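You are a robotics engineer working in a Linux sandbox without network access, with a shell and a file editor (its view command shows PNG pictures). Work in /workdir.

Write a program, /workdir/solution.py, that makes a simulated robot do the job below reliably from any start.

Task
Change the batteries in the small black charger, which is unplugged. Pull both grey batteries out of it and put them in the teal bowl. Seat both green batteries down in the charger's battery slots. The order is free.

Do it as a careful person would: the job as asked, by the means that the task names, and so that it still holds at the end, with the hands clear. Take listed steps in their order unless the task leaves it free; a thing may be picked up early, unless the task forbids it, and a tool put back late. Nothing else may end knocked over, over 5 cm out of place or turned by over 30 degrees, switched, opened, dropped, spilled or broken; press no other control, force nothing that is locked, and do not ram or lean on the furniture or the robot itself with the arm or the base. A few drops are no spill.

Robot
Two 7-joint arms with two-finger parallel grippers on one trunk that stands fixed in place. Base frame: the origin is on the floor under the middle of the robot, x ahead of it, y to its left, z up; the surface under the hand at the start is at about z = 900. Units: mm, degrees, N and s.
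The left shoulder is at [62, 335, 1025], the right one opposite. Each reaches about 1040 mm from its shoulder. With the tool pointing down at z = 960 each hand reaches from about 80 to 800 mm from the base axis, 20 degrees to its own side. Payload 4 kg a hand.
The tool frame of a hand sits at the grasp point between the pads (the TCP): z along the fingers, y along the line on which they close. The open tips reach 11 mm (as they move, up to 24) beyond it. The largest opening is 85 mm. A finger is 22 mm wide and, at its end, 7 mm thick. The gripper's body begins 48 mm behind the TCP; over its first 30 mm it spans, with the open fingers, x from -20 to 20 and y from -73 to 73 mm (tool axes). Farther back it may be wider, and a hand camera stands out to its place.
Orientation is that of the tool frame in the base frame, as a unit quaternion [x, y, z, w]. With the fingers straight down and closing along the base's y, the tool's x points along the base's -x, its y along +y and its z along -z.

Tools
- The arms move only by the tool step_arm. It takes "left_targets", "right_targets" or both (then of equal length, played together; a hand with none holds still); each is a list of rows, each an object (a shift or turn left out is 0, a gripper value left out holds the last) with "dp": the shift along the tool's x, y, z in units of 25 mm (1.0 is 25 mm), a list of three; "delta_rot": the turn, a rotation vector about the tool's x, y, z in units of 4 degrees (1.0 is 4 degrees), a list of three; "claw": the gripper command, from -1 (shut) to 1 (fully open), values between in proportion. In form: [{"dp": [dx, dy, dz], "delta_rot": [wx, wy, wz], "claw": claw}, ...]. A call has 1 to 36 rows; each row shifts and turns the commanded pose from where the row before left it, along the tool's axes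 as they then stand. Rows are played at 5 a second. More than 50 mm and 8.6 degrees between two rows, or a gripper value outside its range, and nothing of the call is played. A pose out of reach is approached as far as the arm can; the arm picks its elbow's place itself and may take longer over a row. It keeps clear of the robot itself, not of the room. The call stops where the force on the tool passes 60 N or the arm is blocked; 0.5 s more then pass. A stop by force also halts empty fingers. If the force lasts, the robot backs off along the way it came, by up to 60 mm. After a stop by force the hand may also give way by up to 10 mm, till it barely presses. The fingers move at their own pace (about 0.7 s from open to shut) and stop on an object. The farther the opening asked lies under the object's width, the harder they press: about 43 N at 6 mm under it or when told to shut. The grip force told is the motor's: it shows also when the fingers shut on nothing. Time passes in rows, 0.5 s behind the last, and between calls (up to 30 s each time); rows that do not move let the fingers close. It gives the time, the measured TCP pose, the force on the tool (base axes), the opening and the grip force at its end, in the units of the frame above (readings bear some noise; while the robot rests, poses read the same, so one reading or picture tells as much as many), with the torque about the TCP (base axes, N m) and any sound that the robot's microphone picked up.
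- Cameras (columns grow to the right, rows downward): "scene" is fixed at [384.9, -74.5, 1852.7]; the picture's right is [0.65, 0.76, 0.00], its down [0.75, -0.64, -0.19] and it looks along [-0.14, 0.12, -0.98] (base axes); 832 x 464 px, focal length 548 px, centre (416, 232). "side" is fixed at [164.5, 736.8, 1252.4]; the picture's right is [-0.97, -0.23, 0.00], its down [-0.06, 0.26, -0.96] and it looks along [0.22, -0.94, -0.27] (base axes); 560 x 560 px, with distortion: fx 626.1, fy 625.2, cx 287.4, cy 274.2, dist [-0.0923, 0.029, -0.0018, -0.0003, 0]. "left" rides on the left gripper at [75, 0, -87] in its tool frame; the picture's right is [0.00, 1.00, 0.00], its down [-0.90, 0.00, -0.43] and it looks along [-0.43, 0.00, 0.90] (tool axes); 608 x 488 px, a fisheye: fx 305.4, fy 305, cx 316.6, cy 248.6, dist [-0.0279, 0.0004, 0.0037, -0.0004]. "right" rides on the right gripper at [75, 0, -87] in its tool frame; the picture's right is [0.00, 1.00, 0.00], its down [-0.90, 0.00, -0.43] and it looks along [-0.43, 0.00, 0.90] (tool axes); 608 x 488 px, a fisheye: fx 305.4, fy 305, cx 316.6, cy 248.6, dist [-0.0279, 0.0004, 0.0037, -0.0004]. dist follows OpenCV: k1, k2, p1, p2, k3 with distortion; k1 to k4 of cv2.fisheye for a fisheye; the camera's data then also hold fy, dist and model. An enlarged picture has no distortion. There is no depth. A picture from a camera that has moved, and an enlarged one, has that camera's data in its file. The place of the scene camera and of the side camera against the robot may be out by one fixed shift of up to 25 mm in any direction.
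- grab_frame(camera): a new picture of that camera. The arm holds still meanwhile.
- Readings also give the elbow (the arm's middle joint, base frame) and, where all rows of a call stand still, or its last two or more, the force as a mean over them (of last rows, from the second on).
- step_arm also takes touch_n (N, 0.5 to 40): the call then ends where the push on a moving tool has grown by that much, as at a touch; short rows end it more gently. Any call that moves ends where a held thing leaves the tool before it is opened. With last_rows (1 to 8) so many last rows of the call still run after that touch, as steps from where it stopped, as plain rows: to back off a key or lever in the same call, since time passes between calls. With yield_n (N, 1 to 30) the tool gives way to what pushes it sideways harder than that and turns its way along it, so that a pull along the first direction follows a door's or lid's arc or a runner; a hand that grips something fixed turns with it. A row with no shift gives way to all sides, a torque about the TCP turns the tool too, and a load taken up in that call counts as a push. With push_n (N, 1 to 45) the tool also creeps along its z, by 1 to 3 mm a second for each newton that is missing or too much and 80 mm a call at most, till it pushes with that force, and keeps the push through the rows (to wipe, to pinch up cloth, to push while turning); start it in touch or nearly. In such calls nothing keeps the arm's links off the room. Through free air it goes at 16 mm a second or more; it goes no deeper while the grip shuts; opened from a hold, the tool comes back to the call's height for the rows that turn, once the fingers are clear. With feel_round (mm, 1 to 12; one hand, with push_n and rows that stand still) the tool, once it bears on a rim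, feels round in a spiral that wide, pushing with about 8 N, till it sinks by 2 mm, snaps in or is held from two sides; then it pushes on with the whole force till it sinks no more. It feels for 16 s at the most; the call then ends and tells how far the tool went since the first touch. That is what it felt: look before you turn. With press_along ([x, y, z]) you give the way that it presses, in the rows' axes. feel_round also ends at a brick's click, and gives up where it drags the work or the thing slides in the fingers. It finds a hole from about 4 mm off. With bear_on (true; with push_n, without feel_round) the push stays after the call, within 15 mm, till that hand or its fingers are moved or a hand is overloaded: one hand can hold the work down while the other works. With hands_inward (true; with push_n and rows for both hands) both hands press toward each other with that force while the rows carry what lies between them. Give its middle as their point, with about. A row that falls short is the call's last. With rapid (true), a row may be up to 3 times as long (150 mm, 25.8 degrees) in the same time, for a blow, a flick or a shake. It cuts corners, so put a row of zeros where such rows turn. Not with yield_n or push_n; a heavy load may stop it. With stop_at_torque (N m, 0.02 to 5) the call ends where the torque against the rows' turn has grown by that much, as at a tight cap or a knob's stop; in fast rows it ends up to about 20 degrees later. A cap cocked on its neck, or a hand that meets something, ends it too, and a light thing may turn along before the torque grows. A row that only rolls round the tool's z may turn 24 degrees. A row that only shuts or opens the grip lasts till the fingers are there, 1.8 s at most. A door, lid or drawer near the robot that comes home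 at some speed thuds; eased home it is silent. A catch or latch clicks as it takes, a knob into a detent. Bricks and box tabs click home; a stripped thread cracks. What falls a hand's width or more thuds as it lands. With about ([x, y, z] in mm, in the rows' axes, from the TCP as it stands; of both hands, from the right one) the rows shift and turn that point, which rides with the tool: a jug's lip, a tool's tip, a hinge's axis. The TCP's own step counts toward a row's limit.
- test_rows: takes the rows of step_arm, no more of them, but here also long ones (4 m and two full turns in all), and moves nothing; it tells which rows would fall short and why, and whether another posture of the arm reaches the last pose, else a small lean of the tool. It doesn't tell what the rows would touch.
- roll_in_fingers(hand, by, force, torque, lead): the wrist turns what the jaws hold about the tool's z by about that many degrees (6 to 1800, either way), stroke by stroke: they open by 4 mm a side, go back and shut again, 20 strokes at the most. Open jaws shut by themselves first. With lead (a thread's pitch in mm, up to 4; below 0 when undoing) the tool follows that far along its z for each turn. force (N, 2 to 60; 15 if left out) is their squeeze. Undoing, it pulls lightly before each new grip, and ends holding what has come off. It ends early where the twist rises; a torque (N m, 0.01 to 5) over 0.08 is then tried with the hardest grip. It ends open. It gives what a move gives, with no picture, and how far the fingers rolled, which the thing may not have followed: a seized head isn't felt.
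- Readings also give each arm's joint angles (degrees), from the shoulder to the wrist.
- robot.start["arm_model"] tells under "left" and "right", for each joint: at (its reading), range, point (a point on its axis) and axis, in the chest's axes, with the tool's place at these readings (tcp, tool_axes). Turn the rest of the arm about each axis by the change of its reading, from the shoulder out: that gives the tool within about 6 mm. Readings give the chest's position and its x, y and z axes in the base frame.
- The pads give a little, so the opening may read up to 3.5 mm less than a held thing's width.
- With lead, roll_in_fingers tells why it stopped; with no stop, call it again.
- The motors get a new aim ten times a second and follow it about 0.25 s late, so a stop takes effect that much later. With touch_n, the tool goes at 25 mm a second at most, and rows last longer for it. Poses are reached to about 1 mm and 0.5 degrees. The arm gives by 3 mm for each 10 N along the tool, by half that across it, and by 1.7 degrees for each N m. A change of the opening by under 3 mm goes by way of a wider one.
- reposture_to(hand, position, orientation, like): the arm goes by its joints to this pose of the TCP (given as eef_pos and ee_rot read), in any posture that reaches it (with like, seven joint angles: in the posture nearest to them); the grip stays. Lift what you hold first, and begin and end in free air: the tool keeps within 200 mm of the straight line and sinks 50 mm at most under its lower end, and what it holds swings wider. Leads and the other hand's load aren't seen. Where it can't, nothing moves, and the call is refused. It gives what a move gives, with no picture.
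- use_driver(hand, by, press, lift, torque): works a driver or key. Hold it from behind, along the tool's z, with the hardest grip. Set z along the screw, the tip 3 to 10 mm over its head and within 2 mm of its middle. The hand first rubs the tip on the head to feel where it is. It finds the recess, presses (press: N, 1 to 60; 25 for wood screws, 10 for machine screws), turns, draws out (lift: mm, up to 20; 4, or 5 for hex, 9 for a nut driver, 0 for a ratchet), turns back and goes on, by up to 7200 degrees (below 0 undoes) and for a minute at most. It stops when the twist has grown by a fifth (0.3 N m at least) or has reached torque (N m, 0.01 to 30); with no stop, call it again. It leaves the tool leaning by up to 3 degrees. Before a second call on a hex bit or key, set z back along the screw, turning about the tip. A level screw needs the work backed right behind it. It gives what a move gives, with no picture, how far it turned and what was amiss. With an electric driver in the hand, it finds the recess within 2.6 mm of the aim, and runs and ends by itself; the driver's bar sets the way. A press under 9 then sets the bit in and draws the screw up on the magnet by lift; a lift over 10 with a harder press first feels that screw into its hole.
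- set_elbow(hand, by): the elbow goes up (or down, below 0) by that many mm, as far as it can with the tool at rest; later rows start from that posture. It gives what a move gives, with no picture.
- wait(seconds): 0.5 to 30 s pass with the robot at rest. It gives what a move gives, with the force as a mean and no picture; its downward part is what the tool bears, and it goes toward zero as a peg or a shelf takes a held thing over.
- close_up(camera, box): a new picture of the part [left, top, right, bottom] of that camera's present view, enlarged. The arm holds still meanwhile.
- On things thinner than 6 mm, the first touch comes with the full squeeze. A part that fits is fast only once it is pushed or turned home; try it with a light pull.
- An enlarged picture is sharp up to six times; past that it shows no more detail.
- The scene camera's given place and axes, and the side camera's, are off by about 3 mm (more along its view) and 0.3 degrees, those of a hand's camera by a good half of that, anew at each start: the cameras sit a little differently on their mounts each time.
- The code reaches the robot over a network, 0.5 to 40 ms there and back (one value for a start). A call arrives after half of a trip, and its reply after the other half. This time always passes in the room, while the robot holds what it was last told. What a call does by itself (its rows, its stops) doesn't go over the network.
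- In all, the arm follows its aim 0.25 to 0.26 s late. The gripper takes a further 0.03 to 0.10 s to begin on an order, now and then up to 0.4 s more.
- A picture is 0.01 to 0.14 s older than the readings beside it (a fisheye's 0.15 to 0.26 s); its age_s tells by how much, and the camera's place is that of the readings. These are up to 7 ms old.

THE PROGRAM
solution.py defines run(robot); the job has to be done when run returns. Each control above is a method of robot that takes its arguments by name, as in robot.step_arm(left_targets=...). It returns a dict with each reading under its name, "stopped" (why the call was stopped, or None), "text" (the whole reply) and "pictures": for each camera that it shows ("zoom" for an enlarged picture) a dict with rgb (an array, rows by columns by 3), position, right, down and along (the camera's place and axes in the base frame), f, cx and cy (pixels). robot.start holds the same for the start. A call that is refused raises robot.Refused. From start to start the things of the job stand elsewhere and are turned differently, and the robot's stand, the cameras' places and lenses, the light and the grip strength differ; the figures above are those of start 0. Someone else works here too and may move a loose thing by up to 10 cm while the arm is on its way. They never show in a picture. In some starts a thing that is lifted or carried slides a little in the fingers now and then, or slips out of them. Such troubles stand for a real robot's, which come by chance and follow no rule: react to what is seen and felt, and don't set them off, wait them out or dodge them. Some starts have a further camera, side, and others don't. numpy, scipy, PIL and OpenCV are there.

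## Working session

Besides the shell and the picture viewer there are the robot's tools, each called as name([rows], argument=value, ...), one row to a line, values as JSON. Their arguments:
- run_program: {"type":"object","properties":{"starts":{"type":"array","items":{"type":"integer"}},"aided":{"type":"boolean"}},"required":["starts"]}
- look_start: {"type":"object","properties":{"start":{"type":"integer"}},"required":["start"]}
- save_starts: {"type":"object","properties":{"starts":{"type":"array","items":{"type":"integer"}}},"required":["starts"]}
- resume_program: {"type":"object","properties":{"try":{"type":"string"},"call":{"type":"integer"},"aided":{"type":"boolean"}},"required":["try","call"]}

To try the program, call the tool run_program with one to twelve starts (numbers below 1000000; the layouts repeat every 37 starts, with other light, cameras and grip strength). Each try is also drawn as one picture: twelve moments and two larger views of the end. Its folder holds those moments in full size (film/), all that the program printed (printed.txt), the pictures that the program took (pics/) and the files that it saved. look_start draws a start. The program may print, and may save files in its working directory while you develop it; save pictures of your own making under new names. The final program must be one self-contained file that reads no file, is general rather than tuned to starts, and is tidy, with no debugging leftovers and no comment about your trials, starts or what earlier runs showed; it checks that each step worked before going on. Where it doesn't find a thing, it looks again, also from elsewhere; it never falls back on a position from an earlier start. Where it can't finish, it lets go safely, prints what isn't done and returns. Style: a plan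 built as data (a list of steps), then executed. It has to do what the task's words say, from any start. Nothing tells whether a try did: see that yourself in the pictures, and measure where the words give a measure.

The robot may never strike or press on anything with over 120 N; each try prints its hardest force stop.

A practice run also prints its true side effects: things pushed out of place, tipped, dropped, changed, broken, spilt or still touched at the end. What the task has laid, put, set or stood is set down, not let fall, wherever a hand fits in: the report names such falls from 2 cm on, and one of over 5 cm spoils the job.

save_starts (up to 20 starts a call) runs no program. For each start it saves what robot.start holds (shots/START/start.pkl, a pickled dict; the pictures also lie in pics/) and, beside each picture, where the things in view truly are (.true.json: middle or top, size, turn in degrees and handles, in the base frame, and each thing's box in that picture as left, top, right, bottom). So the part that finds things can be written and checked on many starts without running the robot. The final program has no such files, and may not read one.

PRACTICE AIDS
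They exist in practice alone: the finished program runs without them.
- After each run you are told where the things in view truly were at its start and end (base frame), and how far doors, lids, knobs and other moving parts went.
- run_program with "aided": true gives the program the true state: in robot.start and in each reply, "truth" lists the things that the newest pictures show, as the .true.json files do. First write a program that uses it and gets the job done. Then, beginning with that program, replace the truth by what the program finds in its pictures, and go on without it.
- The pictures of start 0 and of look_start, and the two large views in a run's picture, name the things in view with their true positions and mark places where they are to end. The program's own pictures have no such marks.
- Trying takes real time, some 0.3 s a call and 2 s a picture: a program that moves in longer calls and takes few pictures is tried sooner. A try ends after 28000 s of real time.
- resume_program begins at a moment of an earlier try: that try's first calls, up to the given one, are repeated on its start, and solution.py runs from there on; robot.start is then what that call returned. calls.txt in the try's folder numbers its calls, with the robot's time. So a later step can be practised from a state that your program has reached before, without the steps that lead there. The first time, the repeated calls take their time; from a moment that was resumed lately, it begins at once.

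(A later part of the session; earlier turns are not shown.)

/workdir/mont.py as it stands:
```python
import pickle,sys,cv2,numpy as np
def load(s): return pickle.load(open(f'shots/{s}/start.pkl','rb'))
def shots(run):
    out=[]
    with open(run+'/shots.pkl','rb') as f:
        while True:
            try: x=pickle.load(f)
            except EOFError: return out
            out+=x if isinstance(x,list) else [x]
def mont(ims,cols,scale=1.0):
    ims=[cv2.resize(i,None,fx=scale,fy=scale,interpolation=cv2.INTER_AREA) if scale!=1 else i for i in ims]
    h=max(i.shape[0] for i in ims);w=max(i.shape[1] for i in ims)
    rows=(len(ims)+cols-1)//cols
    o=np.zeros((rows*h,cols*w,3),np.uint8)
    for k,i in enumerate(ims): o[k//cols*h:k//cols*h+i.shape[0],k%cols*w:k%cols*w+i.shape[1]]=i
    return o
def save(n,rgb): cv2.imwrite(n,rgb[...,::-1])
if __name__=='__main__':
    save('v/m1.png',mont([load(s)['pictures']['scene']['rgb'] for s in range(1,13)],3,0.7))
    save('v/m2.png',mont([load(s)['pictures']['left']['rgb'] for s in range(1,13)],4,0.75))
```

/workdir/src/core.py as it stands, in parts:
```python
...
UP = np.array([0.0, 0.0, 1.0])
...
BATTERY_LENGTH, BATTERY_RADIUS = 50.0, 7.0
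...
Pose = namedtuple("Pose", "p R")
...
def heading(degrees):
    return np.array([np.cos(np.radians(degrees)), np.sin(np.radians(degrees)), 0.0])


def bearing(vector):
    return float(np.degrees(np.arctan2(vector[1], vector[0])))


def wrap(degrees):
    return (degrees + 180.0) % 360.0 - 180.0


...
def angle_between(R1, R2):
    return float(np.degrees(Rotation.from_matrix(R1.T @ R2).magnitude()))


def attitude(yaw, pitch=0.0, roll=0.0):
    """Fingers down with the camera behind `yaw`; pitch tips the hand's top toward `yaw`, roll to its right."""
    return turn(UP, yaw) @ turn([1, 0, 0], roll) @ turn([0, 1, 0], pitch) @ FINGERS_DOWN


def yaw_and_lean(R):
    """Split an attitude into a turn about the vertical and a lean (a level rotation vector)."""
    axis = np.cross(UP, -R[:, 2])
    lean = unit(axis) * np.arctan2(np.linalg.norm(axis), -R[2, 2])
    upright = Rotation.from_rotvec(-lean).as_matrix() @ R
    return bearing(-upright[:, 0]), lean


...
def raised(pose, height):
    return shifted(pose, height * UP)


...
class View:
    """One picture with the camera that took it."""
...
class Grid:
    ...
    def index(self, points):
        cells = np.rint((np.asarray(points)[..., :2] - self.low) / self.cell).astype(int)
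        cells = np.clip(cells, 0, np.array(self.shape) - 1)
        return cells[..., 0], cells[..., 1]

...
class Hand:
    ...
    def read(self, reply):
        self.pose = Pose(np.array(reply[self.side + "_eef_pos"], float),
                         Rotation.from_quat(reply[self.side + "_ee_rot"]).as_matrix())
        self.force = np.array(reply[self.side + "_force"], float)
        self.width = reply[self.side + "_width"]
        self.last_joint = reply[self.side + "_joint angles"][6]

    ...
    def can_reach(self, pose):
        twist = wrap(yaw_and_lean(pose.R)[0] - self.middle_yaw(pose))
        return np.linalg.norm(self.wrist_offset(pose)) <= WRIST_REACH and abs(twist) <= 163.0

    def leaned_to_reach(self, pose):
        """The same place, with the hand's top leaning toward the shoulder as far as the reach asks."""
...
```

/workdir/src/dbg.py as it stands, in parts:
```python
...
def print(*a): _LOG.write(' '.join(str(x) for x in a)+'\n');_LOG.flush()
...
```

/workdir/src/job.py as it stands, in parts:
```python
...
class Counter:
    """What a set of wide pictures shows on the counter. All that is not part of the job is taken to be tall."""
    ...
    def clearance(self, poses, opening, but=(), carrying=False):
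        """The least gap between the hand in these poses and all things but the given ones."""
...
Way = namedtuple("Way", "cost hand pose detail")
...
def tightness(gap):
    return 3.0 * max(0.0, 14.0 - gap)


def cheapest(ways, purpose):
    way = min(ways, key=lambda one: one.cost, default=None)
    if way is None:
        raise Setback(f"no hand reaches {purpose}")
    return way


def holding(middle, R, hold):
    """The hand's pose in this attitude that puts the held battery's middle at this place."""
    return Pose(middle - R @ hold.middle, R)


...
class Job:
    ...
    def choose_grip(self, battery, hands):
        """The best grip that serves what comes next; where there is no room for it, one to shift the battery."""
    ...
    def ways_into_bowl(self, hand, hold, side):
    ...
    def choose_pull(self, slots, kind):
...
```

```bash
cd /workdir && cat src/job.py
```

```text
# ---------------------------------------------------------------- the counter

def seat(charger, slot):
    """The middle of a battery seated in the right (-1) or left (1) slot."""
    return charger.middle + slot * SLOT_OFFSET * np.cross(UP, charger.along)


def distance_to_box(points, middle, along, half_length, half_width):
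    offsets = points[..., :2] - middle[:2]
    return np.hypot(np.maximum(abs(offsets @ along[:2]) - half_length, 0.0),
                    np.maximum(abs(offsets @ np.cross(UP, along)[:2]) - half_width, 0.0))


class Counter:
    """What a set of wide pictures shows on the counter. All that is not part of the job is taken to be tall."""

    GRID = Grid((180.0, -560.0), (900.0, 600.0), 2.0)

    def __init__(self, views):
        grid = self.GRID
        self.charger = spot_charger(views, grid)
        self.bowl = spot_bowl(views, grid)
        self.loose = [battery for kind in ("green", "grey") for battery in agreed(
            [one for view in views for one in spot_batteries(view, grid, kind, TABLE_Z + BATTERY_RADIUS)])]
        clutter, counter = clutter_in(views, grid)
        for _, distance, _ in self.low_things(grid.points(TABLE_Z)):
            clutter &= distance > 10.0
        clutter = opened(clutter, grid, 22.0)
        self.from_clutter = grid.cell * (ndimage.distance_transform_edt(~clutter) - ndimage.distance_transform_edt(clutter))
        self.bare_around = grid.cell * ndimage.distance_transform_edt(counter)

    def low_things(self, points):
        """Each thing of the job, with the level distance from the points to it and the height of its top."""
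        if self.charger is not None:
            body = self.charger.middle - 7.0 * self.charger.along
            yield "charger", distance_to_box(points, body, self.charger.along, 43.0, 28.0) - 10.0, SEAT_Z + 9.0
        if self.bowl is not None:
            yield "bowl", np.linalg.norm(points[..., :2] - self.bowl[:2], axis=-1) - BOWL_RADIUS, BOWL_RIM_Z
        for battery in self.loose:
            distance = distance_to_box(points, battery.middle, battery.plus, 18.0, 0.0) - BATTERY_RADIUS
            yield battery, distance, battery.middle[2] + BATTERY_RADIUS

    def clearance(self, poses, opening, but=(), carrying=False):
        """The least gap between the hand in these poses and all things but the given ones."""
        spheres = hand_spheres(opening)
        if carrying:
            spheres = np.vstack([[(x, 0, 20, 9) for x in (-20, 0, 20)], spheres])
        points = np.array([pose.p + spheres[:, :3] @ pose.R.T for pose in poses])
        gaps = [(points[..., 2] - TABLE_Z - spheres[:, 3])[:, spheres[:, 2] < -10.0]]
        for thing, distance, top in [(None, self.from_clutter[self.GRID.index(points)], CLUTTER_TOP), *self.low_things(points)]:
            if not any(thing is other or (isinstance(thing, str) and thing == other) for other in but):
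                above = points[..., 2] - top
                outside = np.hypot(np.maximum(distance, 0.0), np.maximum(above, 0.0))
                gaps.append(outside + np.minimum(np.maximum(distance, above), 0.0) - spheres[:, 3])
        return float(min(gap.min() for gap in gaps))

    def under(self, point):
        """The thing of the job in or on which a battery at this place lies, if any."""
        return next((thing for thing, distance, _ in self.low_things(point)
                     if isinstance(thing, str) and distance < 0.0), None)

    def forget(self, battery):
        self.loose = [other for other in self.loose if other is not battery]

    def free_places(self, near):
        """Places with bare counter all round, the nearest first."""
        points = self.GRID.points(TABLE_Z + BATTERY_RADIUS)[::10, ::10]
        free = self.bare_around[::10, ::10] > 60.0
        for _, distance, _ in self.low_things(points):
            free &= distance > 55.0
        return sorted(points[free], key=lambda point: level_distance(point, near))


# ---------------------------------------------------------------- choosing how to go about a thing

Way = namedtuple("Way", "cost hand pose detail")
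Grip = namedtuple("Grip", "opening width hold")   # before and after shutting; no hold for a grip that only shifts


def tightness(gap):
    return 3.0 * max(0.0, 14.0 - gap)


def cheapest(ways, purpose):
    way = min(ways, key=lambda one: one.cost, default=None)
    if way is None:
        raise Setback(f"no hand reaches {purpose}")
    return way


def holding(middle, R, hold):
    """The hand's pose in this attitude that puts the held battery's middle at this place."""
    return Pose(middle - R @ hold.middle, R)


def grips_on(battery):
    """Poses that take a lying battery, each with its grip and how awkward it is."""
    yaw, floor = bearing(battery.plus), battery.middle[2] - BATTERY_RADIUS
    for end, pitch, roll in itertools.product((180.0, 0.0), (0, 8, -8, 15, -15, 30, -30, 45, -45), (0, 6, -6)):
        R = attitude(yaw + end, pitch, roll)
        hold = Hold(np.array([GRIP_OFFSET * np.cos(np.radians(pitch)), 0.0, 0.0]), float(pitch))
        rise = floor + 2.6 - (holding(battery.middle, R, hold).p[2] - tips_below(R, 2.0 * BATTERY_RADIUS + 6.0))
        hold.middle[2] = rise / -R[2, 2]
        useful = abs(pitch) <= 15 and (battery.kind == "grey" or (end == 180.0 and pitch >= -8))
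        yield holding(battery.middle, R, hold), Grip(26.0, 2.0 * BATTERY_RADIUS, hold if useful else None), abs(pitch) + 2 * abs(roll)
    for side, pitch in itertools.product((90.0, -90.0), (0, 12, -12, 24, -24, 36)):
        R = attitude(yaw + side, pitch)
        over_axis = tips_below(R, BATTERY_LENGTH) + 2.0 - BATTERY_RADIUS
        pose = Pose(battery.middle + R[:, 2] * over_axis / R[2, 2], R)
        yield pose, Grip(BATTERY_LENGTH + 16.0, BATTERY_LENGTH, None), 10 + abs(pitch)


def laying_pose(charger, slot, hold, roll):
    """The hand's pose with the battery's plus end on the slot's floor, a little short of its contact."""
    level = holding(seat(charger, slot), attitude(bearing(charger.along), hold.pitch, roll), hold)
    return shifted(tipped_up(level, charger, slot, LAYING_TILT), LAYING_GAP * charger.along)


def tipped_up(pose, charger, slot, degrees):
    foot = seat(charger, slot) - BATTERY_LENGTH / 2.0 * charger.along - BATTERY_RADIUS * UP
    return swung(pose, foot, np.cross(charger.along, UP), degrees)


def pulling_poses(charger, slot, pitch, lean):
    """The hand's pose on a seated battery, and the pose after it has rocked outward over the rim."""
    R = attitude(bearing(charger.along), pitch, -slot * lean)
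    on = holding(seat(charger, slot), R, Hold(np.array([0.0, 0.0, TIP - 3.5]), pitch))
    return on, rocked(on, charger, slot)


def rocked(pose, charger, slot):
    rim = charger.middle + slot * RIM_OFFSET * np.cross(UP, charger.along) - 4.0 * UP
    return swung(pose, rim, -slot * charger.along, ROCKING)


# ---------------------------------------------------------------- the job

class Job:
    def __init__(self, robot):
        self.hands = [Hand(robot, side) for side in ("left", "right")]
        self.hand = None          # the hand at work
        self.grip = None          # its grip on a battery, if it has one
        self.counter = None
        self.stale = True
        self.surveys = 0
        self.slots = {-1: "grey", 1: "grey"}

    # Getting about

    def use(self, hand):
        if self.hand is not None and self.hand is not hand:
            self.park(self.hand)
        self.hand = hand

    def park(self, hand):
        outward = OUTWARD[hand.side]
        self.travel(Pose(np.array([270.0, 420.0 * outward, 1150.0]), attitude(50.0 * outward)), 0.0, hand)

    def travel(self, goal, opening=None, hand=None):
        """Up, across and down to the goal, no higher than the things on the way ask."""
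        hand = hand or self.hand
        start = hand.aim
        for height in np.arange(min(start.p[2], goal.p[2]), CLUTTER_TOP + 80.0, 10.0):
            up, over = (raised(pose, max(0.0, height - pose.p[2])) for pose in (start, goal))
            if self.counter is not None and self.counter.clearance(
                    [up, *hand.route([over], 15.0, up)], max(hand.width, opening or 0.0), carrying=self.grip is not None) >= 12.0:
                break
        goals = [pose for pose, before in ((up, start), (over, None), (goal, over))
                 if before is None or abs(pose.p[2] - before.p[2]) > 0.5]
        hand.move(*goals, stride=25.0 if self.grip else 40.0, opening=opening, rest=2)
        self.check_grip()

    def check_grip(self):
        if self.grip is not None and not -3.6 < self.hand.width - self.grip.width < 2.5:
            raise Setback("there is no battery between the fingers")

    def vantage(self, hand, point, height, yaw, ahead):
        """A pose with the camera `height` above the point, which lies `ahead` of it toward the fingers."""
        R = attitude(yaw)
        pose = Pose(point + height * UP - ahead * heading(yaw) - R @ LENS_AT, R)
        while self.counter.clearance([hand.leaned_to_reach(pose)], 26.0, carrying=True) < 12.0:
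            pose = raised(pose, 10.0)
        return hand.leaned_to_reach(pose)

    def hover(self, point, height, ahead, yaw=None):
        """Bring the camera over a point, turned as near to `yaw` (or to its present turn) as the wrist allows."""
        hand = self.hand
        yaw = yaw_and_lean(hand.aim.R)[0] if yaw is None else yaw
        middle = hand.middle_yaw(Pose(point, FINGERS_DOWN))
        self.travel(self.vantage(hand, point, height, middle + np.clip(wrap(yaw - middle), -152.0, 152.0), ahead))

    def nearer_hand(self, point):
        def distance(hand):
            return level_distance(SHOULDER[hand.side], point) - (120.0 if hand is self.hand else 0.0)
        return min(self.hands, key=distance)

    # Finding things

    def survey(self):
        """Look over the whole counter with both hands, each time from somewhat different places."""
        shift = SURVEY_SHIFTS[self.surveys % len(SURVEY_SHIFTS)]
        if not self.surveys:
            for hand in sorted(self.hands, key=lambda one: -one.pose.p[1] * OUTWARD[one.side]):
                self.park(hand)
        self.surveys += 1
        views = []
        for hand in sorted(self.hands, key=lambda one: one is not self.hand):
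            self.use(hand)
            for x, y, yaw in SURVEY_POSES[hand.side]:
                self.travel(Pose(np.array([x, y, 1130.0]) + shift, attitude(yaw, -8.0)), 0.0)
                views.append(hand.look())
        known, self.counter = self.counter, Counter(views)
        for name in ("charger", "bowl"):
            if getattr(self.counter, name) is None:
                raise Setback(f"the {name} is not to be seen")
        if known is not None and known.charger is not None:
            middle, along = self.counter.charger
            self.counter.charger = Charger(middle, along if along @ known.charger.along > 0 else -along)
        self.stale = False

    def see_charger(self, view=None):
        """Fix the charger's place from where the hand is. Tell how far it is from where it was thought to be."""
        known = self.counter.charger
        view = view or self.hand.look_closely(known.middle - 15.0 * known.along, 58.0)
        marks = spot_marks(view, marks_of(known)[1], 32.0)
        if marks is None:
            return np.inf
        self.counter.charger = charger_at(marks)
        return max(level_distance(seat(known, slot), seat(self.counter.charger, slot)) for slot in (-1, 1))

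    def find_charger(self):
        """Look for the charger in a wide ring round its last place."""
        near = marks_of(self.counter.charger)[1]
        self.hover(near, 215.0, 20.0, bearing(self.counter.charger.along))
        marks = spot_marks(self.hand.look_closely(near, 150.0), near, 150.0)
        if marks is None:
            self.stale = True
            raise Setback("the charger is not where it was")
        self.counter.charger = charger_at(marks)

    def face_charger(self):
        """Hover over the charger and return a close picture of it, by which its place has been fixed."""
        for _ in range(3):
            charger = self.counter.charger
            self.hover(marks_of(charger)[1], 165.0, 20.0, bearing(charger.along))
            view = self.hand.look_closely(charger.middle - 15.0 * charger.along, 62.0)
            moved = self.see_charger(view)
            if moved < 12.0:
                return view
            if moved == np.inf:
                self.find_charger()
        raise Setback("the charger does not stay in sight")

    def calibrate(self, hand):
        """Learn how this hand's camera sits by looking at the plus signs from several sides."""
        self.use(hand)
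        if hand.calibrated:
            return
        self.find_charger()
        sightings = []
        for turned, height, ahead in ((0.0, 205.0, 40.0), (0.0, 150.0, 35.0), (90.0, 165.0, 5.0), (180.0, 165.0, -5.0)):
            near = marks_of(self.counter.charger)[1]
            self.hover(near, height, ahead, bearing(self.counter.charger.along) + turned * OUTWARD[hand.side])
            view = hand.look_closely(near, 50.0)
            marks = spot_marks(view, near, 30.0)
            if marks is not None:
                sightings.append((view, marks))
        mount, misfit = fit_mount(sightings) if len(sightings) >= 3 else (None, np.inf)
        if misfit > 0.9:
            raise Setback(f"the {hand.side} camera's pictures of the charger do not agree")
        hand.mount, hand.calibrated = mount, True

    def see_bowl(self):
        """Fix the bowl's place from where the hand is. Return the picture, or None if it does not show the bowl."""
        view = self.hand.look()
        bowl = spot_bowl([view], Grid.around(self.counter.bowl, 190.0, 1.5))
        if bowl is None:
            return None
        self.counter.bowl = bowl
        return view

    def find_bowl(self):
        self.hover(self.counter.bowl, 240.0, 20.0)
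        if self.see_bowl() is None:
            self.stale = True
            raise Setback("the bowl is not where it was")

    def count_greys(self):
        self.use(self.nearer_hand(self.counter.bowl))
        self.find_bowl()
        self.hover(self.counter.bowl, 200.0, 10.0)
        area = greys_in_bowl(self.hand.look_closely(self.counter.bowl, 75.0), self.counter.bowl)
        return int(area > 0.55) + int(area > 1.5)

    def see_battery(self, known, radius):
        """The battery as a close picture shows it within `radius` of its last place, or None."""
        view = self.hand.look_closely(known.middle, radius + 35.0)
        found = spot_batteries(view, Grid.around(known.middle, radius + 35.0, 0.5), known.kind, known.middle[2])
        found = [one for one in found if self.counter.under(one.middle) == self.counter.under(known.middle)]
        battery = min(found, key=lambda one: level_distance(one.middle, known.middle), default=None)
        if battery is not None:
            self.counter.forget(known)
< truncated lines 305-333 >
...(pose, 40.0)]
            if not all(map(hand.can_reach, approach)):
                continue
            onward = grip.hold is not None and self.reaches_goal(hand, battery.kind, grip.hold)
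            cost = 0.3 * awkwardness + (0.0 if onward else 25.0) + (0.0 if hand is self.hand else 3.0)
            cost += tightness(self.counter.clearance(approach, grip.opening, but=(battery, self.counter.under(battery.middle))))
            ways.append(Way(cost, hand, pose, grip if onward else grip._replace(hold=None)))
        return cheapest(ways, f"the {battery.kind} battery")

    def reaches_goal(self, hand, kind, hold):
        if kind == "grey":
            return any(True for _ in self.ways_into_bowl(hand, hold, 0))
        return all(hand.can_reach(laying_pose(self.counter.charger, slot, hold, -5.0 * slot)) for slot in (-1, 1))

    def pick_up(self, kind):
        """Take a loose battery in a grip fit for its goal, first shifting it to open ground if it lies hemmed in."""
        for _ in range(3):
            battery = self.find_battery(kind)
            way = self.choose_grip(battery, self.hands)
            if kind == "green" and way.detail.hold is not None:
                self.calibrate(way.hand)
            self.use(way.hand)
            self.take(battery, way)
            if self.grip.hold is not None:
                return
            self.set_down(battery)
        raise Setback(f"the {kind} battery cannot be brought into a good grip")

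    def take(self, battery, way):
        hand, grip = self.hand, way.detail
        self.travel(backed(way.pose, 38.0), grip.opening)
        seen = self.see_battery(battery, 15.0)
        if seen is None or level_distance(seen.middle, battery.middle) > 10.0 or abs(seen.plus @ battery.plus) < 0.97:
            raise Setback(f"the {battery.kind} battery has moved")
        if battery.kind == "green" and seen.plus @ battery.plus < 0.0:
            raise Setback("the pictures do not agree on the battery's plus end")
        twist = wrap(2.0 * (bearing(seen.plus) - bearing(battery.plus))) / 2.0
        pose = swung(shifted(way.pose, seen.middle - battery.middle), seen.middle, UP, twist)
        hand.settle(backed(pose, 38.0))
        touched = hand.move(shifted(hand.aim, pose.p - hand.pose.p), stride=5.0, rest=1, touch=4.0)
        if touched and np.linalg.norm(hand.pose.p - pose.p) > 3.0:
            raise Setback("the hand met something on its way to the battery")
        if grip.hold is not None:
            grip.hold.middle[2] += (pose.p - hand.pose.p) @ pose.R[:, 2]
        hand.grip(0.0)
        self.grip = grip
        self.counter.forget(seen)
        hand.move(backed(hand.aim, 25.0), stride=8.0, rest=1)
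        self.check_grip()

    def set_down(self, battery=None):
        """Lay what the hand holds on a free part of the counter."""
        hand = self.hand
        R = hand.aim.R if self.grip.hold is None else attitude(yaw_and_lean(hand.aim.R)[0], self.grip.hold.pitch)
        offset = (tips_below(R, self.grip.width) + 2.5 - BATTERY_RADIUS) / R[2, 2] * R[:, 2]
        for place in self.counter.free_places(hand.pose.p):
            pose = Pose(place + offset, R)
            roomy = self.counter.from_clutter[Counter.GRID.index(place)] > 125.0
            if roomy and hand.can_reach(pose) and self.counter.clearance([pose], self.grip.opening) > 14.0:
                break
        else:
            raise Setback("there is no free place for the battery")
        self.travel(raised(pose, 16.0))
        hand.feel(-24.0 * UP, 3.0)
        self.release()
        if battery is not None:
            self.counter.loose.insert(0, battery._replace(middle=place))

    def release(self):
        self.grip = None
        self.hand.let_go()
        self.hand.move(backed(self.hand.aim, 24.0), stride=6.0)

    # The bowl

    def ways_into_bowl(self, hand, hold, side):
        for yaw in range(-180, 180, 15):
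            spot = self.counter.bowl + BATTERY_RADIUS * UP + side * 12.0 * heading(yaw + 90.0)
            upright = holding(spot, attitude(yaw, hold.pitch), hold)
            R = hand.leaned_to_reach(raised(upright, 80.0)).R
            R = swung(Pose(spot, R), spot, unit(np.cross(UP, SHOULDER[hand.side] - spot)), 2.0).R if R is not upright.R and angle_between(R, upright.R) > 0.1 else R
            pose = holding(spot, R, hold)
            lean = np.degrees(np.arccos(-R[2, 2]))
            if lean < 27.0 and hand.can_reach(pose) and hand.can_reach(raised(pose, 70.0)):
                gap = self.counter.clearance([pose, raised(pose, 40.0)], 20.0, but=("bowl", *self.counter.loose))
                cost = tightness(gap - 8.0) + 0.3 * angle_between(R, upright.R) + 0.04 * abs(wrap(yaw - bearing(self.counter.charger.along)))
                yield Way(cost, hand, pose, None)

    def put_in_bowl(self, side):
        hand = self.hand
        for _ in range(4):
            known = self.counter.bowl
            pose = cheapest(self.ways_into_bowl(hand, self.grip.hold, side), "the bowl").pose
            self.travel(raised(pose, 62.0))
            if self.see_bowl() is None:
                self.find_bowl()
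            if level_distance(known, self.counter.bowl) < 8.0:
                break
        else:
            raise Setback("the bowl does not stay in its place")
        pose = shifted(pose, self.counter.bowl - known)
        if hand.move(raised(pose, 55.0), raised(pose, 20.0), stride=5.0, touch=4.0):
            raise Setback("the hand met something on its way into the bowl")
        hand.feel(-26.0 * UP, 3.0)
        self.check_grip()
        self.release()
        hand.move(raised(hand.aim, 30.0))

    # The charger

    def choose_pull(self, slots, kind):
        ways = []
        for hand, slot, pitch in itertools.product(self.hands, slots, (0.0, -5.0, -10.0, -15.0, -20.0)):
            lean = 7.0 if self.slots[-slot] else -5.0
            on, out = pulling_poses(self.counter.charger, slot, pitch, lean)
            hold = Hold(np.array([0.0, 0.0, TIP - 3.5]), pitch)
            if all(map(hand.can_reach, (on, raised(on, 30.0), raised(out, 25.0)))) and self.reaches_goal(hand, kind, hold):
                cost = tightness(self.counter.clearance([on, out], 16.0, but=("charger",))) - 0.5 * pitch
                if kind == "grey":
                    cost += cheapest(self.ways_into_bowl(hand, hold, 0), "the bowl").cost
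                ways.append(Way(cost + (0.0 if hand is self.hand else 2.0), hand, on, (slot, lean, hold)))
        return cheapest(ways, "the charger")

    def pull(self, slots, kind):
        """Pull the battery out of one of these slots. One finger bears on the rim and so holds the charger down."""
        way = self.choose_pull(slots, kind)
        hand, (slot, lean, hold) = way.hand, way.detail
        self.calibrate(hand)
        self.face_charger()
        self.travel(raised(pulling_poses(self.counter.charger, slot, hold.pitch, lean)[0], 18.0), 16.0)
        if self.see_charger() > 5.0:
            raise Setback("the charger has moved")
        charger = self.counter.charger
        on = pulling_poses(charger, slot, hold.pitch, lean)[0]
        hand.settle(raised(on, 18.0))
        hand.feel(-25.0 * UP, 4.0)
        if hand.pose.p[2] - on.p[2] > 4.0:
            raise Setback("the fingers did not get down beside the battery")
        hand.grip(0.0)
        if hand.width < 5.0:
            self.slots[slot] = None
            raise Setback("the slot is empty")
        self.grip = Grip(16.0, 2.0 * BATTERY_RADIUS, hold)
        pressed = raised(hand.aim, -3.0)
        hand.move(pressed, rest=1)
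        hand.move(rocked(pressed, charger, slot), stride=2.0)
        hand.move(raised(hand.aim, 22.0), stride=6.0, rest=2)
        self.check_grip()
        self.slots[slot] = None
        self.see_charger()
        return slot

    def lay_in(self, slot):
        """Lay the green battery in the slot, plus end first, so that its flat end rests on the spring."""
        hand = self.hand
        roll = -5.0 * slot if self.slots[-slot] else 0.0
        for height in (48.0, 16.0):
            for _ in range(3):
                goal = raised(laying_pose(self.counter.charger, slot, self.grip.hold, roll), height)
                self.travel(goal) if height > 20.0 else hand.move(goal, stride=10.0, rest=2)
                view = hand.look_closely(hand.pose.p + hand.pose.R @ [18.0, 0.0, 30.0], 60.0)
                moved = self.see_charger(view)
                if moved < 6.0:
                    break
                if height < 20.0:
                    raise Setback("the charger has moved")
                if moved == np.inf:
                    self.find_charger()
            hold = spot_held(view, self.grip.hold)
            if hold is None:
                raise Setback("the battery does not lie well between the fingers")
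            self.grip = self.grip._replace(hold=hold)
        charger = self.counter.charger
        pose = laying_pose(charger, slot, self.grip.hold, roll)
        hand.settle(raised(pose, 16.0))
        hand.feel(-22.0 * UP, 3.0)
        self.check_grip()
        if hand.pose.p[2] - pose.p[2] > 3.5:
            raise Setback("the battery did not get down into the slot")
        eased = raised(hand.aim, 0.7)
        home = shifted(eased, -(LAYING_GAP + 0.5) * charger.along)
        hand.move(eased, home, stride=2.0, rest=1)
        hand.move(raised(tipped_up(home, charger, slot, -5.0), -1.5), stride=2.0, rest=1)
        self.slots[slot] = "green"
        self.release()

    def press(self, point, force):
        """Press on a battery with the shut fingertips; tell how far its top stands above that of a seated one."""
        hand, along = self.hand, self.counter.charger.along
        for pitch in (0.0, -5.0, -10.0, -15.0, -20.0):
            R = attitude(bearing(along), pitch)
            tips = point + BATTERY_RADIUS * UP + (4.0 * along if pitch else 0.0)
            pose = Pose(np.append((tips - TIP * R[:, 2])[:2], tips[2] + tips_below(R, 0.0) + 0.3), R)
            if hand.can_reach(raised(pose, 15.0)):
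                break
        hand.move(raised(pose, 11.0), stride=20.0, opening=0.0, rest=3 if hand.width > 1.0 else 0)
        hand.settle(raised(pose, 11.0))
        hand.feel(-(15.0 + 1.5 * force) * UP, force)
        proud = hand.pose.p[2] - pose.p[2]
        hand.move(raised(hand.aim, 10.0), stride=10.0)
        return proud

    def green_in(self, slot, view):
        charger = self.counter.charger
        found = spot_batteries(view, Grid.around(charger.middle, 50.0, 0.4), "green", SEAT_Z + 1.0)
        return next((one for one in found if slot * (one.middle - charger.middle) @ np.cross(UP, charger.along) > 0), None)

    def press_home(self, slot):
        """Press the flat end down its spring, and feel at both ends that the battery is down."""
        battery = self.green_in(slot, self.face_charger())
        if battery is None:
            raise Setback("the green battery is not in its slot")
        charger = self.counter.charger
        across = np.cross(UP, charger.along)
        aside = (battery.middle - seat(charger, slot)) @ across
        middle = seat(charger, slot) + aside * across
        flat_end = self.press(middle + 8.0 * charger.along, 13.0)
        plus_end = self.press(middle - 13.0 * charger.along, 6.0)
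        print("DBG press", round(aside, 1), round(flat_end, 1), round(plus_end, 1))
        if max(flat_end, plus_end) > 1.5 or abs(aside) > 4.0:
            raise Setback("the green battery is not down in its slot")
        self.slots[slot] = "seated"

    # Steps

    def remove_grey(self, keep):
        """Bring a grey battery from the charger to the bowl, unless only `keep` are left in it."""
        slots = [slot for slot, content in self.slots.items() if content == "grey"]
        if len(slots) > keep:
            self.pull(slots, "grey")
            self.put_in_bowl(-1 if keep else 1)

    def gather_greys(self):
        """See that both grey batteries are in the bowl, and fetch any that is not."""
        for _ in range(3):
            count = self.count_greys()
            if count == 2:
                return
            self.pick_up("grey")
            self.put_in_bowl(1 if count else -1)
        raise Setback("the bowl does not hold both grey batteries")

    def fill_slot(self, slot):
        if self.slots[slot] == "seated":
            return
        if self.slots[slot] == "grey":
            raise Setback("the slot still holds a grey battery")
        if self.slots[slot] == "green":
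            self.pull([slot], "green")
        else:
            self.pick_up("green")
        self.lay_in(slot)
        self.press_home(slot)

    def inspect(self):
        """Look once more at the charger and into the bowl."""
        view = self.face_charger()
        for slot in self.slots:
            battery = self.green_in(slot, view)
            if battery is None or level_distance(battery.middle, seat(self.counter.charger, slot)) > 6.0:
                raise Setback("a green battery is not in its slot")
        if self.count_greys() < 2:
            raise Setback("the bowl does not hold both grey batteries")

    def withdraw(self):
        if self.hand is not None:
            self.park(self.hand)

    def recover(self):
        """After a setback: lay down what is still held, and get clear."""
        hand = self.hand
        if self.grip is not None and hand.width < self.grip.width - 3.6:
            self.grip, self.stale = None, True
        hand.move(backed(hand.aim, 30.0), stride=8.0)
        if self.grip is not None:
            self.stale = True
            self.set_down()


Step = namedtuple("Step", "aim action arguments")

PLAN = [
    Step("pull the first grey battery out and put it in the bowl", Job.remove_grey, (1,)),
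    Step("pull the second grey battery out and put it in the bowl", Job.remove_grey, (0,)),
    Step("see both grey batteries in the bowl", Job.gather_greys, ()),
    Step("seat a green battery in the left slot", Job.fill_slot, (1,)),
    Step("seat a green battery in the right slot", Job.fill_slot, (-1,)),
    Step("check the charger and the bowl", Job.inspect, ()),
    Step("take the hands away", Job.withdraw, ()),
]


def carry_out(job, step, troubles):
    """Try a step until it works; return the last trouble if it never does."""
    for _ in range(TRIES):
        try:
            if job.stale and step.action is not Job.withdraw:
                job.survey()
            step.action(job, *step.arguments)
            return None
        except troubles as error:
            trouble = error
            print(f"{step.aim}: {trouble}")
        try:
            job.recover()
        except troubles as error:
            print(f"getting clear: {error}")
    return trouble


def run(robot):
    job = Job(robot)
    for step in PLAN:
        trouble = carry_out(job, step, (Setback, robot.Refused))
        if trouble is not None:
            print(f"Not done: {step.aim} ({trouble}).")
```

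```bash
cd /workdir && cat src/dbg.py ev.py shw.py lg.sh summ.py; ls runs runs/015_start61
```

```text
# ---- development aids
import pickle
SHOTS=[]
_LOG=open('log.txt','w')
def print(*a): _LOG.write(' '.join(str(x) for x in a)+'\n');_LOG.flush()
SPY=[]
def keep(tag,view):
    with open('shots.pkl','ab') as f: pickle.dump((tag,view.picture,tuple(view.tool),SPY[0].truth),f)
    print('  shot',len(SHOTS),tag);SHOTS.append(tag)
    return view
class Spy:
    def __init__(s,robot,verbose=True):
        SPY.append(s);s.r=robot;s.start=robot.start;s.Refused=robot.Refused;s.truth=robot.start.get('truth') or [];s.verbose=verbose;s.n=0;s.seen=set()
    def __getattr__(s,name):
        def call(**k):
            d=getattr(s.r,name)(**k);s.n+=1
            if d.get('truth'): s.truth=d['truth']
            s.last=d
            if s.verbose and name=='step_arm':
                side='left' if 'left_targets' in k else 'right'
                R=Rotation.from_quat(d[side+'_ee_rot']).as_matrix();y,l=yaw_and_lean(R)
                extra=[x for x in d['text'].split('\n') if 'sound' in x or 'reach' in x or 'heard' in x]
                st=d['stopped'];st='TOUCH' if st and 'as much as' in st else (st or '')[:70]
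                print(f"  #{s.n} t{d['time_s']} {side[0]} n{len(k[side+'_targets'])} {d[side+'_eef_pos']} yaw{y:.1f} lean{np.round(np.degrees(l[:2]),1)} F{d[side+'_force']} w{d[side+'_width']} {st} {extra or ''}",s.brief())
            return d
        return call
    def brief(s):
        ab={'spent battery':'sp','rechargeable battery':'gr','battery charger':'ch','teal baby bowl':'bw'}
        cur=set()
        for t in s.truth:
            if t['name'] in ab: cur.add(f"{ab[t['name']]}{tuple(int(v) for v in t['centre'])}y{t['yaw']:.0f}t{t['tilt']}".replace(' ',''))
            elif 'spring' in t['name']: cur.add(f"S{t['name'][16]}{abs(t['now'])}")
        new=sorted(cur-s.seen);s.seen=cur
        return '| '+' '.join(new) if new else ''
    def T(s,name): return [t for t in s.truth if t['name']==name]
def resumed(robot,side,lift=0):
    h=Hand.__new__(Hand);h.robot=robot;h.side=side;h.mount=np.zeros(6);h.read(robot.start);h.aim=h.pose
    if lift:
        try: h.move(raised(h.pose,lift),rest=2)
        except Setback: pass
    robot.start={**(robot.last if lift else robot.start),'pictures':robot.grab_frame(camera=side)['pictures']};return Hand(robot,side)
import glob,time,sys
from mont import shots,mont,save
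exec(open('src/core.py').read()+open('src/vision.py').read())
np.set_printoptions(precision=2,suppress=True,linewidth=170)
def V(s,mount=np.zeros(6)): return View(s[1],Pose(*s[2]),mount)
def TT(s,n): return [t for t in s[3] if t['name']==n]
import sys
from mont import *
S=shots(sys.argv[1])
idx=[int(i) for i in sys.argv[2].split(',')] if len(sys.argv)>2 and sys.argv[2]!='all' else range(len(S))
cols=int(sys.argv[3]) if len(sys.argv)>3 else 3;sc=float(sys.argv[4]) if len(sys.argv)>4 else .7
g=float(sys.argv[5]) if len(sys.argv)>5 else 1
print([(i,s[0]) for i,s in enumerate(S)])
save('v/a.png',mont([np.clip(255*(S[i][1]['rgb']/255.)**g,0,255).astype(np.uint8) for i in idx],cols,sc))
cut -c1-${2:-200} $1/log.txt | sed 's/yaw-\?0\.[0-9] //; s/y-\?90t0//g; s/  */ /g; s/, /,/g'
import json,glob,pickle,sys
import numpy as np
def things(s):
    T={}
    for f in glob.glob(f'shots/{s}/pics/*.true.json'):
        for t in json.load(open(f))['things']:
            c=tuple(t.get('centre',t.get('top')))
            T[(t['name'],c)]=t
    return T
if __name__=='__main__':
  for s in range(37):
    d=pickle.load(open(f'shots/{s}/start.pkl','rb'))
    T=things(s)
    print('==',s,list(d['pictures']),d['left_eef_pos'],d['left_ee_rot'],d['right_eef_pos'],d['right_ee_rot'])
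    oth=[]
    for (n,c),t in sorted(T.items()):
        if n in('spent battery','rechargeable battery','battery charger','battery charger bay') or 'bowl' in n:
            print('   ',n,c,t.get('size'),t.get('yaw'),t.get('tilt'))
        else: oth.append(n)
    print('    others:',oth)
runs:
003_start0
004_start0
005_start0
006_start0
007_start1
007_start10
007_start18
007_start3
007_start33
007_start7
008_start7
009_start0
010_start0
011_start0
012_start0
013_start0
014_start0
015_start45
015_start49
015_start51
015_start53
015_start59
015_start61

runs/015_start61:
calls.txt
film
film.png
log.txt
pics
printed.txt
shots.pkl
solution.py
```

```bash
cd /workdir && sed -n 300,338p src/job.py; cat mont.py; python3 -c "
import pickle;L=pickle.load(open('layouts.pkl','rb'));print(type(L));print(L[0] if not isinstance(L,dict) else L[list(L)[0]])"; cat t3.py
```

```text
        found = spot_batteries(view, Grid.around(known.middle, radius + 35.0, 0.5), known.kind, known.middle[2])
        found = [one for one in found if self.counter.under(one.middle) == self.counter.under(known.middle)]
        battery = min(found, key=lambda one: level_distance(one.middle, known.middle), default=None)
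        if battery is not None:
            self.counter.forget(known)
            self.counter.loose.append(battery)
        return battery

    def find_battery(self, kind):
        """A battery of this kind that lies about, as seen from close above."""
        def wanted(battery):
            return battery.kind == kind and self.counter.under(battery.middle) not in ("charger", "bowl")

        known = next(filter(wanted, self.counter.loose), None)
        if known is None:
            self.stale = True
            raise Setback(f"no loose {kind} battery is to be seen")
        self.use(self.nearer_hand(known.middle))
        for height, radius in ((170.0, 25.0), (240.0, 115.0), (170.0, 25.0)):
            self.hover(known.middle, height, 10.0)
            battery = self.see_battery(known, radius)
            if battery is not None and radius < 50.0:
                return battery
            known = battery or known
        self.counter.forget(known)
        raise Setback(f"the {kind} battery is not where it was")

    # Picking up and setting down

    def choose_grip(self, battery, hands):
        """The best grip that serves what comes next; where there is no room for it, one to shift the battery."""
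        ways = []
        for hand, (pose, grip, awkwardness) in itertools.product(hands, grips_on(battery)):
            approach = [pose, backed(pose, 20.0), backed(pose, 40.0)]
            if not all(map(hand.can_reach, approach)):
                continue
            onward = grip.hold is not None and self.reaches_goal(hand, battery.kind, grip.hold)
            cost = 0.3 * awkwardness + (0.0 if onward else 25.0) + (0.0 if hand is self.hand else 3.0)
            cost += tightness(self.counter.clearance(approach, grip.opening, but=(battery, self.counter.under(battery.middle))))
import pickle,sys,cv2,numpy as np
def load(s): return pickle.load(open(f'shots/{s}/start.pkl','rb'))
def shots(run):
    out=[]
    with open(run+'/shots.pkl','rb') as f:
        while True:
            try: x=pickle.load(f)
            except EOFError: return out
            out+=x if isinstance(x,list) else [x]
def mont(ims,cols,scale=1.0):
    ims=[cv2.resize(i,None,fx=scale,fy=scale,interpolation=cv2.INTER_AREA) if scale!=1 else i for i in ims]
    h=max(i.shape[0] for i in ims);w=max(i.shape[1] for i in ims)
    rows=(len(ims)+cols-1)//cols
    o=np.zeros((rows*h,cols*w,3),np.uint8)
    for k,i in enumerate(ims): o[k//cols*h:k//cols*h+i.shape[0],k%cols*w:k%cols*w+i.shape[1]]=i
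    return o
def save(n,rgb): cv2.imwrite(n,rgb[...,::-1])
if __name__=='__main__':
    save('v/m1.png',mont([load(s)['pictures']['scene']['rgb'] for s in range(1,13)],3,0.7))
    save('v/m2.png',mont([load(s)['pictures']['left']['rgb'] for s in range(1,13)],4,0.75))
<class 'dict'>
(array([580.,  30.]), [array([ 340., -133.,  921.])], [array([342., 225., 907.]), array([456., 219., 907.])])
from ev import *
ims=[]
G=Grid((180,-560),(900,600),2.0)
for r in ['runs/008_start7']+sorted(glob.glob('runs/015_*')):
    S=[s for s in shots(r) if s[0].startswith('survey')];vs=[V(s) for s in S]
    t0=time.time();ch=spot_chargers(vs,G);t1=time.time();bw=spot_bowl(vs,G);t2=time.time()
    gs=[b for v in vs for b in spot_batteries(v,G,'green',907)];t3=time.time()
    sp=[b for v in vs for b in spot_batteries(v,G,'grey',907)]
    cl,co=clutter_in(vs,G)
    print(r,ch,bw,np.round([t1-t0,t2-t1,t3-t2],1))
    if len(S[0])>3: print('  true',{(t['name'][:12],*t['centre'][:2]) for s in S for t in s[3] if t['name'] in('battery charger','teal baby bowl','rechargeable battery')})
    print('  greens',[(*map(int,b.middle[:2]),int(bearing(b.plus))) for b in gs]);print('  greys',[(*map(int,b.middle[:2]),int(bearing(b.plus))) for b in sp])
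    b=np.nan_to_num(vote(vs,G,'bare',900));im=np.dstack([b*200,b*200,b*200]);im[cl]+=[55,0,0];im[cl,0]=np.maximum(im[cl,0],160);ims.append(im.astype(np.uint8)[::-1,::-1])
save('v/a.png',mont(ims[:6],3,.85))
```

```bash
cd /workdir && python3 - <<'E'
from mont import shots
for r in ['015_start61','015_start45','008_start7']:
    S=shots('runs/'+r) if True else None
    print(r,[(i,s[0]) for i,s in enumerate(S)])
E
```

```text
015_start61 [(0, 'survey_left'), (1, 'survey_left'), (2, 'survey_left'), (3, 'survey_left'), (4, 'marks_left'), (5, 'marks_left'), (6, 'marks_left'), (7, 'marks_left'), (8, 'survey_right'), (9, 'survey_right'), (10, 'survey_right'), (11, 'survey_right'), (12, 'marks_right'), (13, 'marks_right'), (14, 'marks_right'), (15, 'marks_right'), (16, 'bay_right'), (17, 'bay_right'), (18, 'bowl_right'), (19, 'bowl_right'), (20, 'bay_right'), (21, 'bay_right'), (22, 'bowl_right'), (23, 'bowl_right'), (24, 'green_left'), (25, 'green_left'), (26, 'green_left'), (27, 'held_left'), (28, 'heldbay_left'), (29, 'heldbay_left'), (30, 'released_left'), (31, 'pressed_left'), (32, 'green_left'), (33, 'green_left'), (34, 'green_left'), (35, 'held_left'), (36, 'heldbay_left'), (37, 'heldbay_left'), (38, 'released_left'), (39, 'pressed_left')]
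015_start45 [(0, 'survey_left'), (1, 'survey_left'), (2, 'survey_left'), (3, 'survey_left'), (4, 'marks_left'), (5, 'marks_left'), (6, 'marks_left'), (7, 'marks_left'), (8, 'survey_right'), (9, 'survey_right'), (10, 'survey_right'), (11, 'survey_right'), (12, 'marks_right'), (13, 'marks_right'), (14, 'marks_right'), (15, 'marks_right')]
008_start7 [(0, 'survey_left'), (1, 'survey_left'), (2, 'survey_left'), (3, 'survey_left'), (4, 'marks_left'), (5, 'marks_left'), (6, 'marks_left'), (7, 'marks_left'), (8, 'survey_right'), (9, 'survey_right'), (10, 'survey_right'), (11, 'survey_right'), (12, 'marks_right'), (13, 'marks_right'), (14, 'marks_right'), (15, 'marks_right')]
```

```bash
cd /workdir && python3 - <<'E'
s=open('src/job.py').read()
a=s.index("    def ways_into_bowl");b=s.index("    def put_in_bowl")
s=s[:a]+'''    def ways_into_bowl(self, hand, hold, side):
        """Poses that lay the held battery on the bowl's floor, to one side of its middle."""
        for yaw in range(-180, 180, 15):
            spot = self.counter.bowl + BATTERY_RADIUS * UP + side * 12.0 * heading(yaw + 90.0)
            upright = holding(spot, attitude(yaw, hold.pitch), hold)
            pose = holding(spot, hand.leaned_to_reach(raised(upright, 85.0)).R, hold)
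            lean = np.degrees(np.arccos(-pose.R[2, 2]))
            if lean < 27.0 and hand.can_reach(pose) and hand.can_reach(raised(pose, 70.0)):
                gap = self.counter.clearance([pose, raised(pose, 40.0)], 20.0, but=("bowl", *self.counter.loose))
                turning = abs(wrap(yaw - bearing(self.counter.charger.along)))
                yield Way(tightness(gap - 8.0) + 0.3 * angle_between(pose.R, upright.R) + 0.04 * turning, hand, pose, None)

'''+s[b:]
open('src/job.py','w').write(s)
E
cat > ev.py <<'E'
import glob,time,sys,pickle
from mont import shots,mont,save,load
exec(open('src/core.py').read()+open('src/vision.py').read()+open('src/job.py').read())
np.set_printoptions(precision=2,suppress=True,linewidth=170)
def V(s,mount=np.zeros(6)): return View(s[1],Pose(*s[2]),mount)
def TT(s,n): return [t for t in s[3] if t['name']==n]
class Fake:
    def __init__(s,n): s.start=load(n)
E
cat > t4.py <<'E'
from ev import *
for r in ['runs/008_start7']+sorted(glob.glob('runs/015_*')):
    S=[s for s in shots(r) if s[0].startswith('survey')];vs=[V(s) for s in S]
    t0=time.time();c=Counter(vs);t1=time.time()
    print(r,round(t1-t0,1),c.charger,c.bowl,[(b.kind,b.middle,b.plus) for b in c.loose])
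    j=Job(Fake(0));j.counter=c
    w=j.choose_pull([-1,1],'grey');t2=time.time()
    print('  pull',round(t2-t1,1),w.hand.side,round(w.cost,1),w.detail)
    w2=cheapest(j.ways_into_bowl(w.hand,w.detail[2],1),'');y,l=yaw_and_lean(w2.pose.R);print('  bowl',round(w2.cost,1),w2.pose.p,round(y),np.degrees(l))
    for b in c.loose:
        t0=time.time();w=j.choose_grip(b,j.hands);y,l=yaw_and_lean(w.pose.R)
        print('  grip',round(time.time()-t0,1),w.hand.side,round(w.cost,1),w.pose.p,round(y),np.degrees(l),w.detail)
E
python3 t4.py
```

```text
runs/008_start7 3.4 Charger(middle=array([531.31,  28.66, 931.  ]), along=array([ 1.  ,  0.08, -0.  ])) [344. -72. 904.] [('green', array([551.65, 134.49, 907.  ]), array([-1.  ,  0.08,  0.  ])), ('green', array([323.08, 320.63, 907.  ]), array([ 1.  ,  0.02, -0.  ]))]
  pull 0.5 left 2.2 (-1, 7.0, Hold(middle=array([ 0. ,  0. , 20.5]), pitch=0.0))
  bowl 0.2 [344.  -60.  931.5] 0 [ 0. -0.  0.]
  grip 0.1 left 3.0 [555.64 134.17 926.47] -5 [ 0. -0.  0.] Grip(opening=26.0, width=14.0, hold=Hold(middle=array([ 4.  ,  0.  , 19.47]), pitch=0.0))
  grip 0.1 left 3.0 [319.08 320.53 926.47] -179 [ 0. -0.  0.] Grip(opening=26.0, width=14.0, hold=Hold(middle=array([ 4.  ,  0.  , 19.47]), pitch=0.0))
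runs/015_start45 2.6 Charger(middle=array([631.07,  30.06, 931.  ]), along=array([ 1.  ,  0.02, -0.  ])) [416. -92. 904.] [('green', array([464.94, 132.83, 907.  ]), array([-1.  ,  0.03,  0.  ])), ('green', array([522.32, 294.2 , 907.  ]), array([-1., -0.,  0.]))]
  pull 0.5 left 9.6 (-1, 7.0, Hold(middle=array([ 0. ,  0. , 20.5]), pitch=-15.0))
  bowl 0.1 [410.69 -80.   930.8 ] 0 [  0. -15.   0.]
  grip 0.2 left 3.0 [468.94 132.73 926.47] -2 [ 0. -0.  0.] Grip(opening=26.0, width=14.0, hold=Hold(middle=array([ 4.  ,  0.  , 19.47]), pitch=0.0))
  grip 0.1 left 28.0 [518.32 294.2  926.47] -180 [ 0. -0.  0.] Grip(opening=26.0, width=14.0, hold=None)
runs/015_start49 3.3 Charger(middle=array([630.61,  81.26, 931.  ]), along=array([ 0.99,  0.11, -0.  ])) [410. -88. 904.] [('green', array([481.4 ,  64.01, 907.  ]), array([ 1.  , -0.04, -0.  ])), ('green', array([367.07, 279.69, 907.  ]), array([ 1.  , -0.02, -0.  ]))]
  pull 0.5 left 7.2 (-1, 7.0, Hold(middle=array([ 0. ,  0. , 20.5]), pitch=-10.0))
  bowl 0.2 [406.44 -76.   931.19] 0 [  0. -10.   0.]
  grip 0.2 left 3.0 [477.41  64.17 926.47] 178 [ 0. -0.  0.] Grip(opening=26.0, width=14.0, hold=Hold(middle=array([ 4.  ,  0.  , 19.47]), pitch=0.0))
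  grip 0.2 left 3.0 [363.07 279.78 926.47] 179 [ 0. -0.  0.] Grip(opening=26.0, width=14.0, hold=Hold(middle=array([ 4.  ,  0.  , 19.47]), pitch=0.0))
runs/015_start51 2.8 Charger(middle=array([581.84, -21.05, 931.  ]), along=array([ 1.  ,  0.02, -0.  ])) [ 388. -120.  904.] [('green', array([501.03, -82.02, 907.  ]), array([ 1.  , -0.02, -0.  ])), ('green', array([357.88,  48.52, 907.  ]), array([-1.  ,  0.04,  0.  ]))]
  pull 0.4 left 2.0 (1, 7.0, Hold(middle=array([ 0. ,  0. , 20.5]), pitch=0.0))
  bowl 0.0 [ 388.  -108.   931.5] 0 [ 0. -0.  0.]
  grip 0.2 left 5.4 [494.18 -81.9  927.25] 179 [-0.14 -8.    0.  ] Grip(opening=26.0, width=14.0, hold=Hold(middle=array([ 3.96,  0.  , 21.  ]), pitch=8.0))
  grip 0.1 left 3.0 [361.87  48.34 926.47] -3 [ 0. -0.  0.] Grip(opening=26.0, width=14.0, hold=Hold(middle=array([ 4.  ,  0.  , 19.47]), pitch=0.0))
runs/015_start53 2.7 Charger(middle=array([583.3 ,  32.78, 931.  ]), along=array([ 1.  ,  0.05, -0.  ])) [460. -98. 904.] [('green', array([424.16, 335.21, 907.  ]), array([ 1.  , -0.01, -0.  ])), ('green', array([304.77,  15.68, 907.  ]), array([ 1.  , -0.02, -0.  ]))]
  pull 0.3 left 7.1 (-1, 7.0, Hold(middle=array([ 0. ,  0. , 20.5]), pitch=-10.0))
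  bowl 0.1 [456.44 -86.   931.19] 0 [  0. -10.   0.]
  grip 0.1 left 3.0 [420.16 335.26 926.47] 179 [ 0. -0.  0.] Grip(opening=26.0, width=14.0, hold=Hold(middle=array([ 4.  ,  0.  , 19.47]), pitch=0.0))
  grip 0.1 left 3.0 [300.77  15.77 926.47] 179 [ 0. -0.  0.] Grip(opening=26.0, width=14.0, hold=Hold(middle=array([ 4.  ,  0.  , 19.47]), pitch=0.0))
runs/015_start59 2.7 Charger(middle=array([580.86, -19.31, 931.  ]), along=array([ 1.  ,  0.02, -0.  ])) [430. -78. 904.] [('green', array([336.17, 275.08, 907.  ]), array([1., 0., 0.])), ('green', array([ 309.31, -139.06,  907.  ]), array([1., 0., 0.]))]
  pull 0.3 left 2.1 (1, 7.0, Hold(middle=array([ 0. ,  0. , 20.5]), pitch=0.0))
  bowl 0.1 [430.  -66.  931.5] 0 [ 0. -0.  0.]
  grip 0.1 left 3.0 [332.17 275.08 926.47] 180 [ 0. -0.  0.] Grip(opening=26.0, width=14.0, hold=Hold(middle=array([ 4.  ,  0.  , 19.47]), pitch=0.0))
  grip 0.1 left 3.0 [ 305.31 -139.06  926.47] 180 [ 0. -0.  0.] Grip(opening=26.0, width=14.0, hold=Hold(middle=array([ 4.  ,  0.  , 19.47]), pitch=0.0))
runs/015_start61 2.5 Charger(middle=array([582.68,  80.7 , 931.  ]), along=array([ 1.  ,  0.07, -0.  ])) [448. -60. 904.] [('green', array([305.84, 183.72, 907.  ]), array([1., 0., 0.])), ('green', array([331.27,  29.54, 907.  ]), array([ 1.  , -0.01, -0.  ]))]
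  pull 0.3 left 2.2 (-1, 7.0, Hold(middle=array([ 0. ,  0. , 20.5]), pitch=0.0))
  bowl 0.2 [448.  -48.  931.5] 0 [ 0. -0.  0.]
  grip 0.1 left 3.0 [301.84 183.72 926.47] 180 [ 0. -0.  0.] Grip(opening=26.0, width=14.0, hold=Hold(middle=array([ 4.  ,  0.  , 19.47]), pitch=0.0))
  grip 0.1 left 3.0 [327.27  29.58 926.47] 179 [ 0. -0.  0.] Grip(opening=26.0, width=14.0, hold=Hold(middle=array([ 4.  ,  0.  , 19.47]), pitch=0.0))
```

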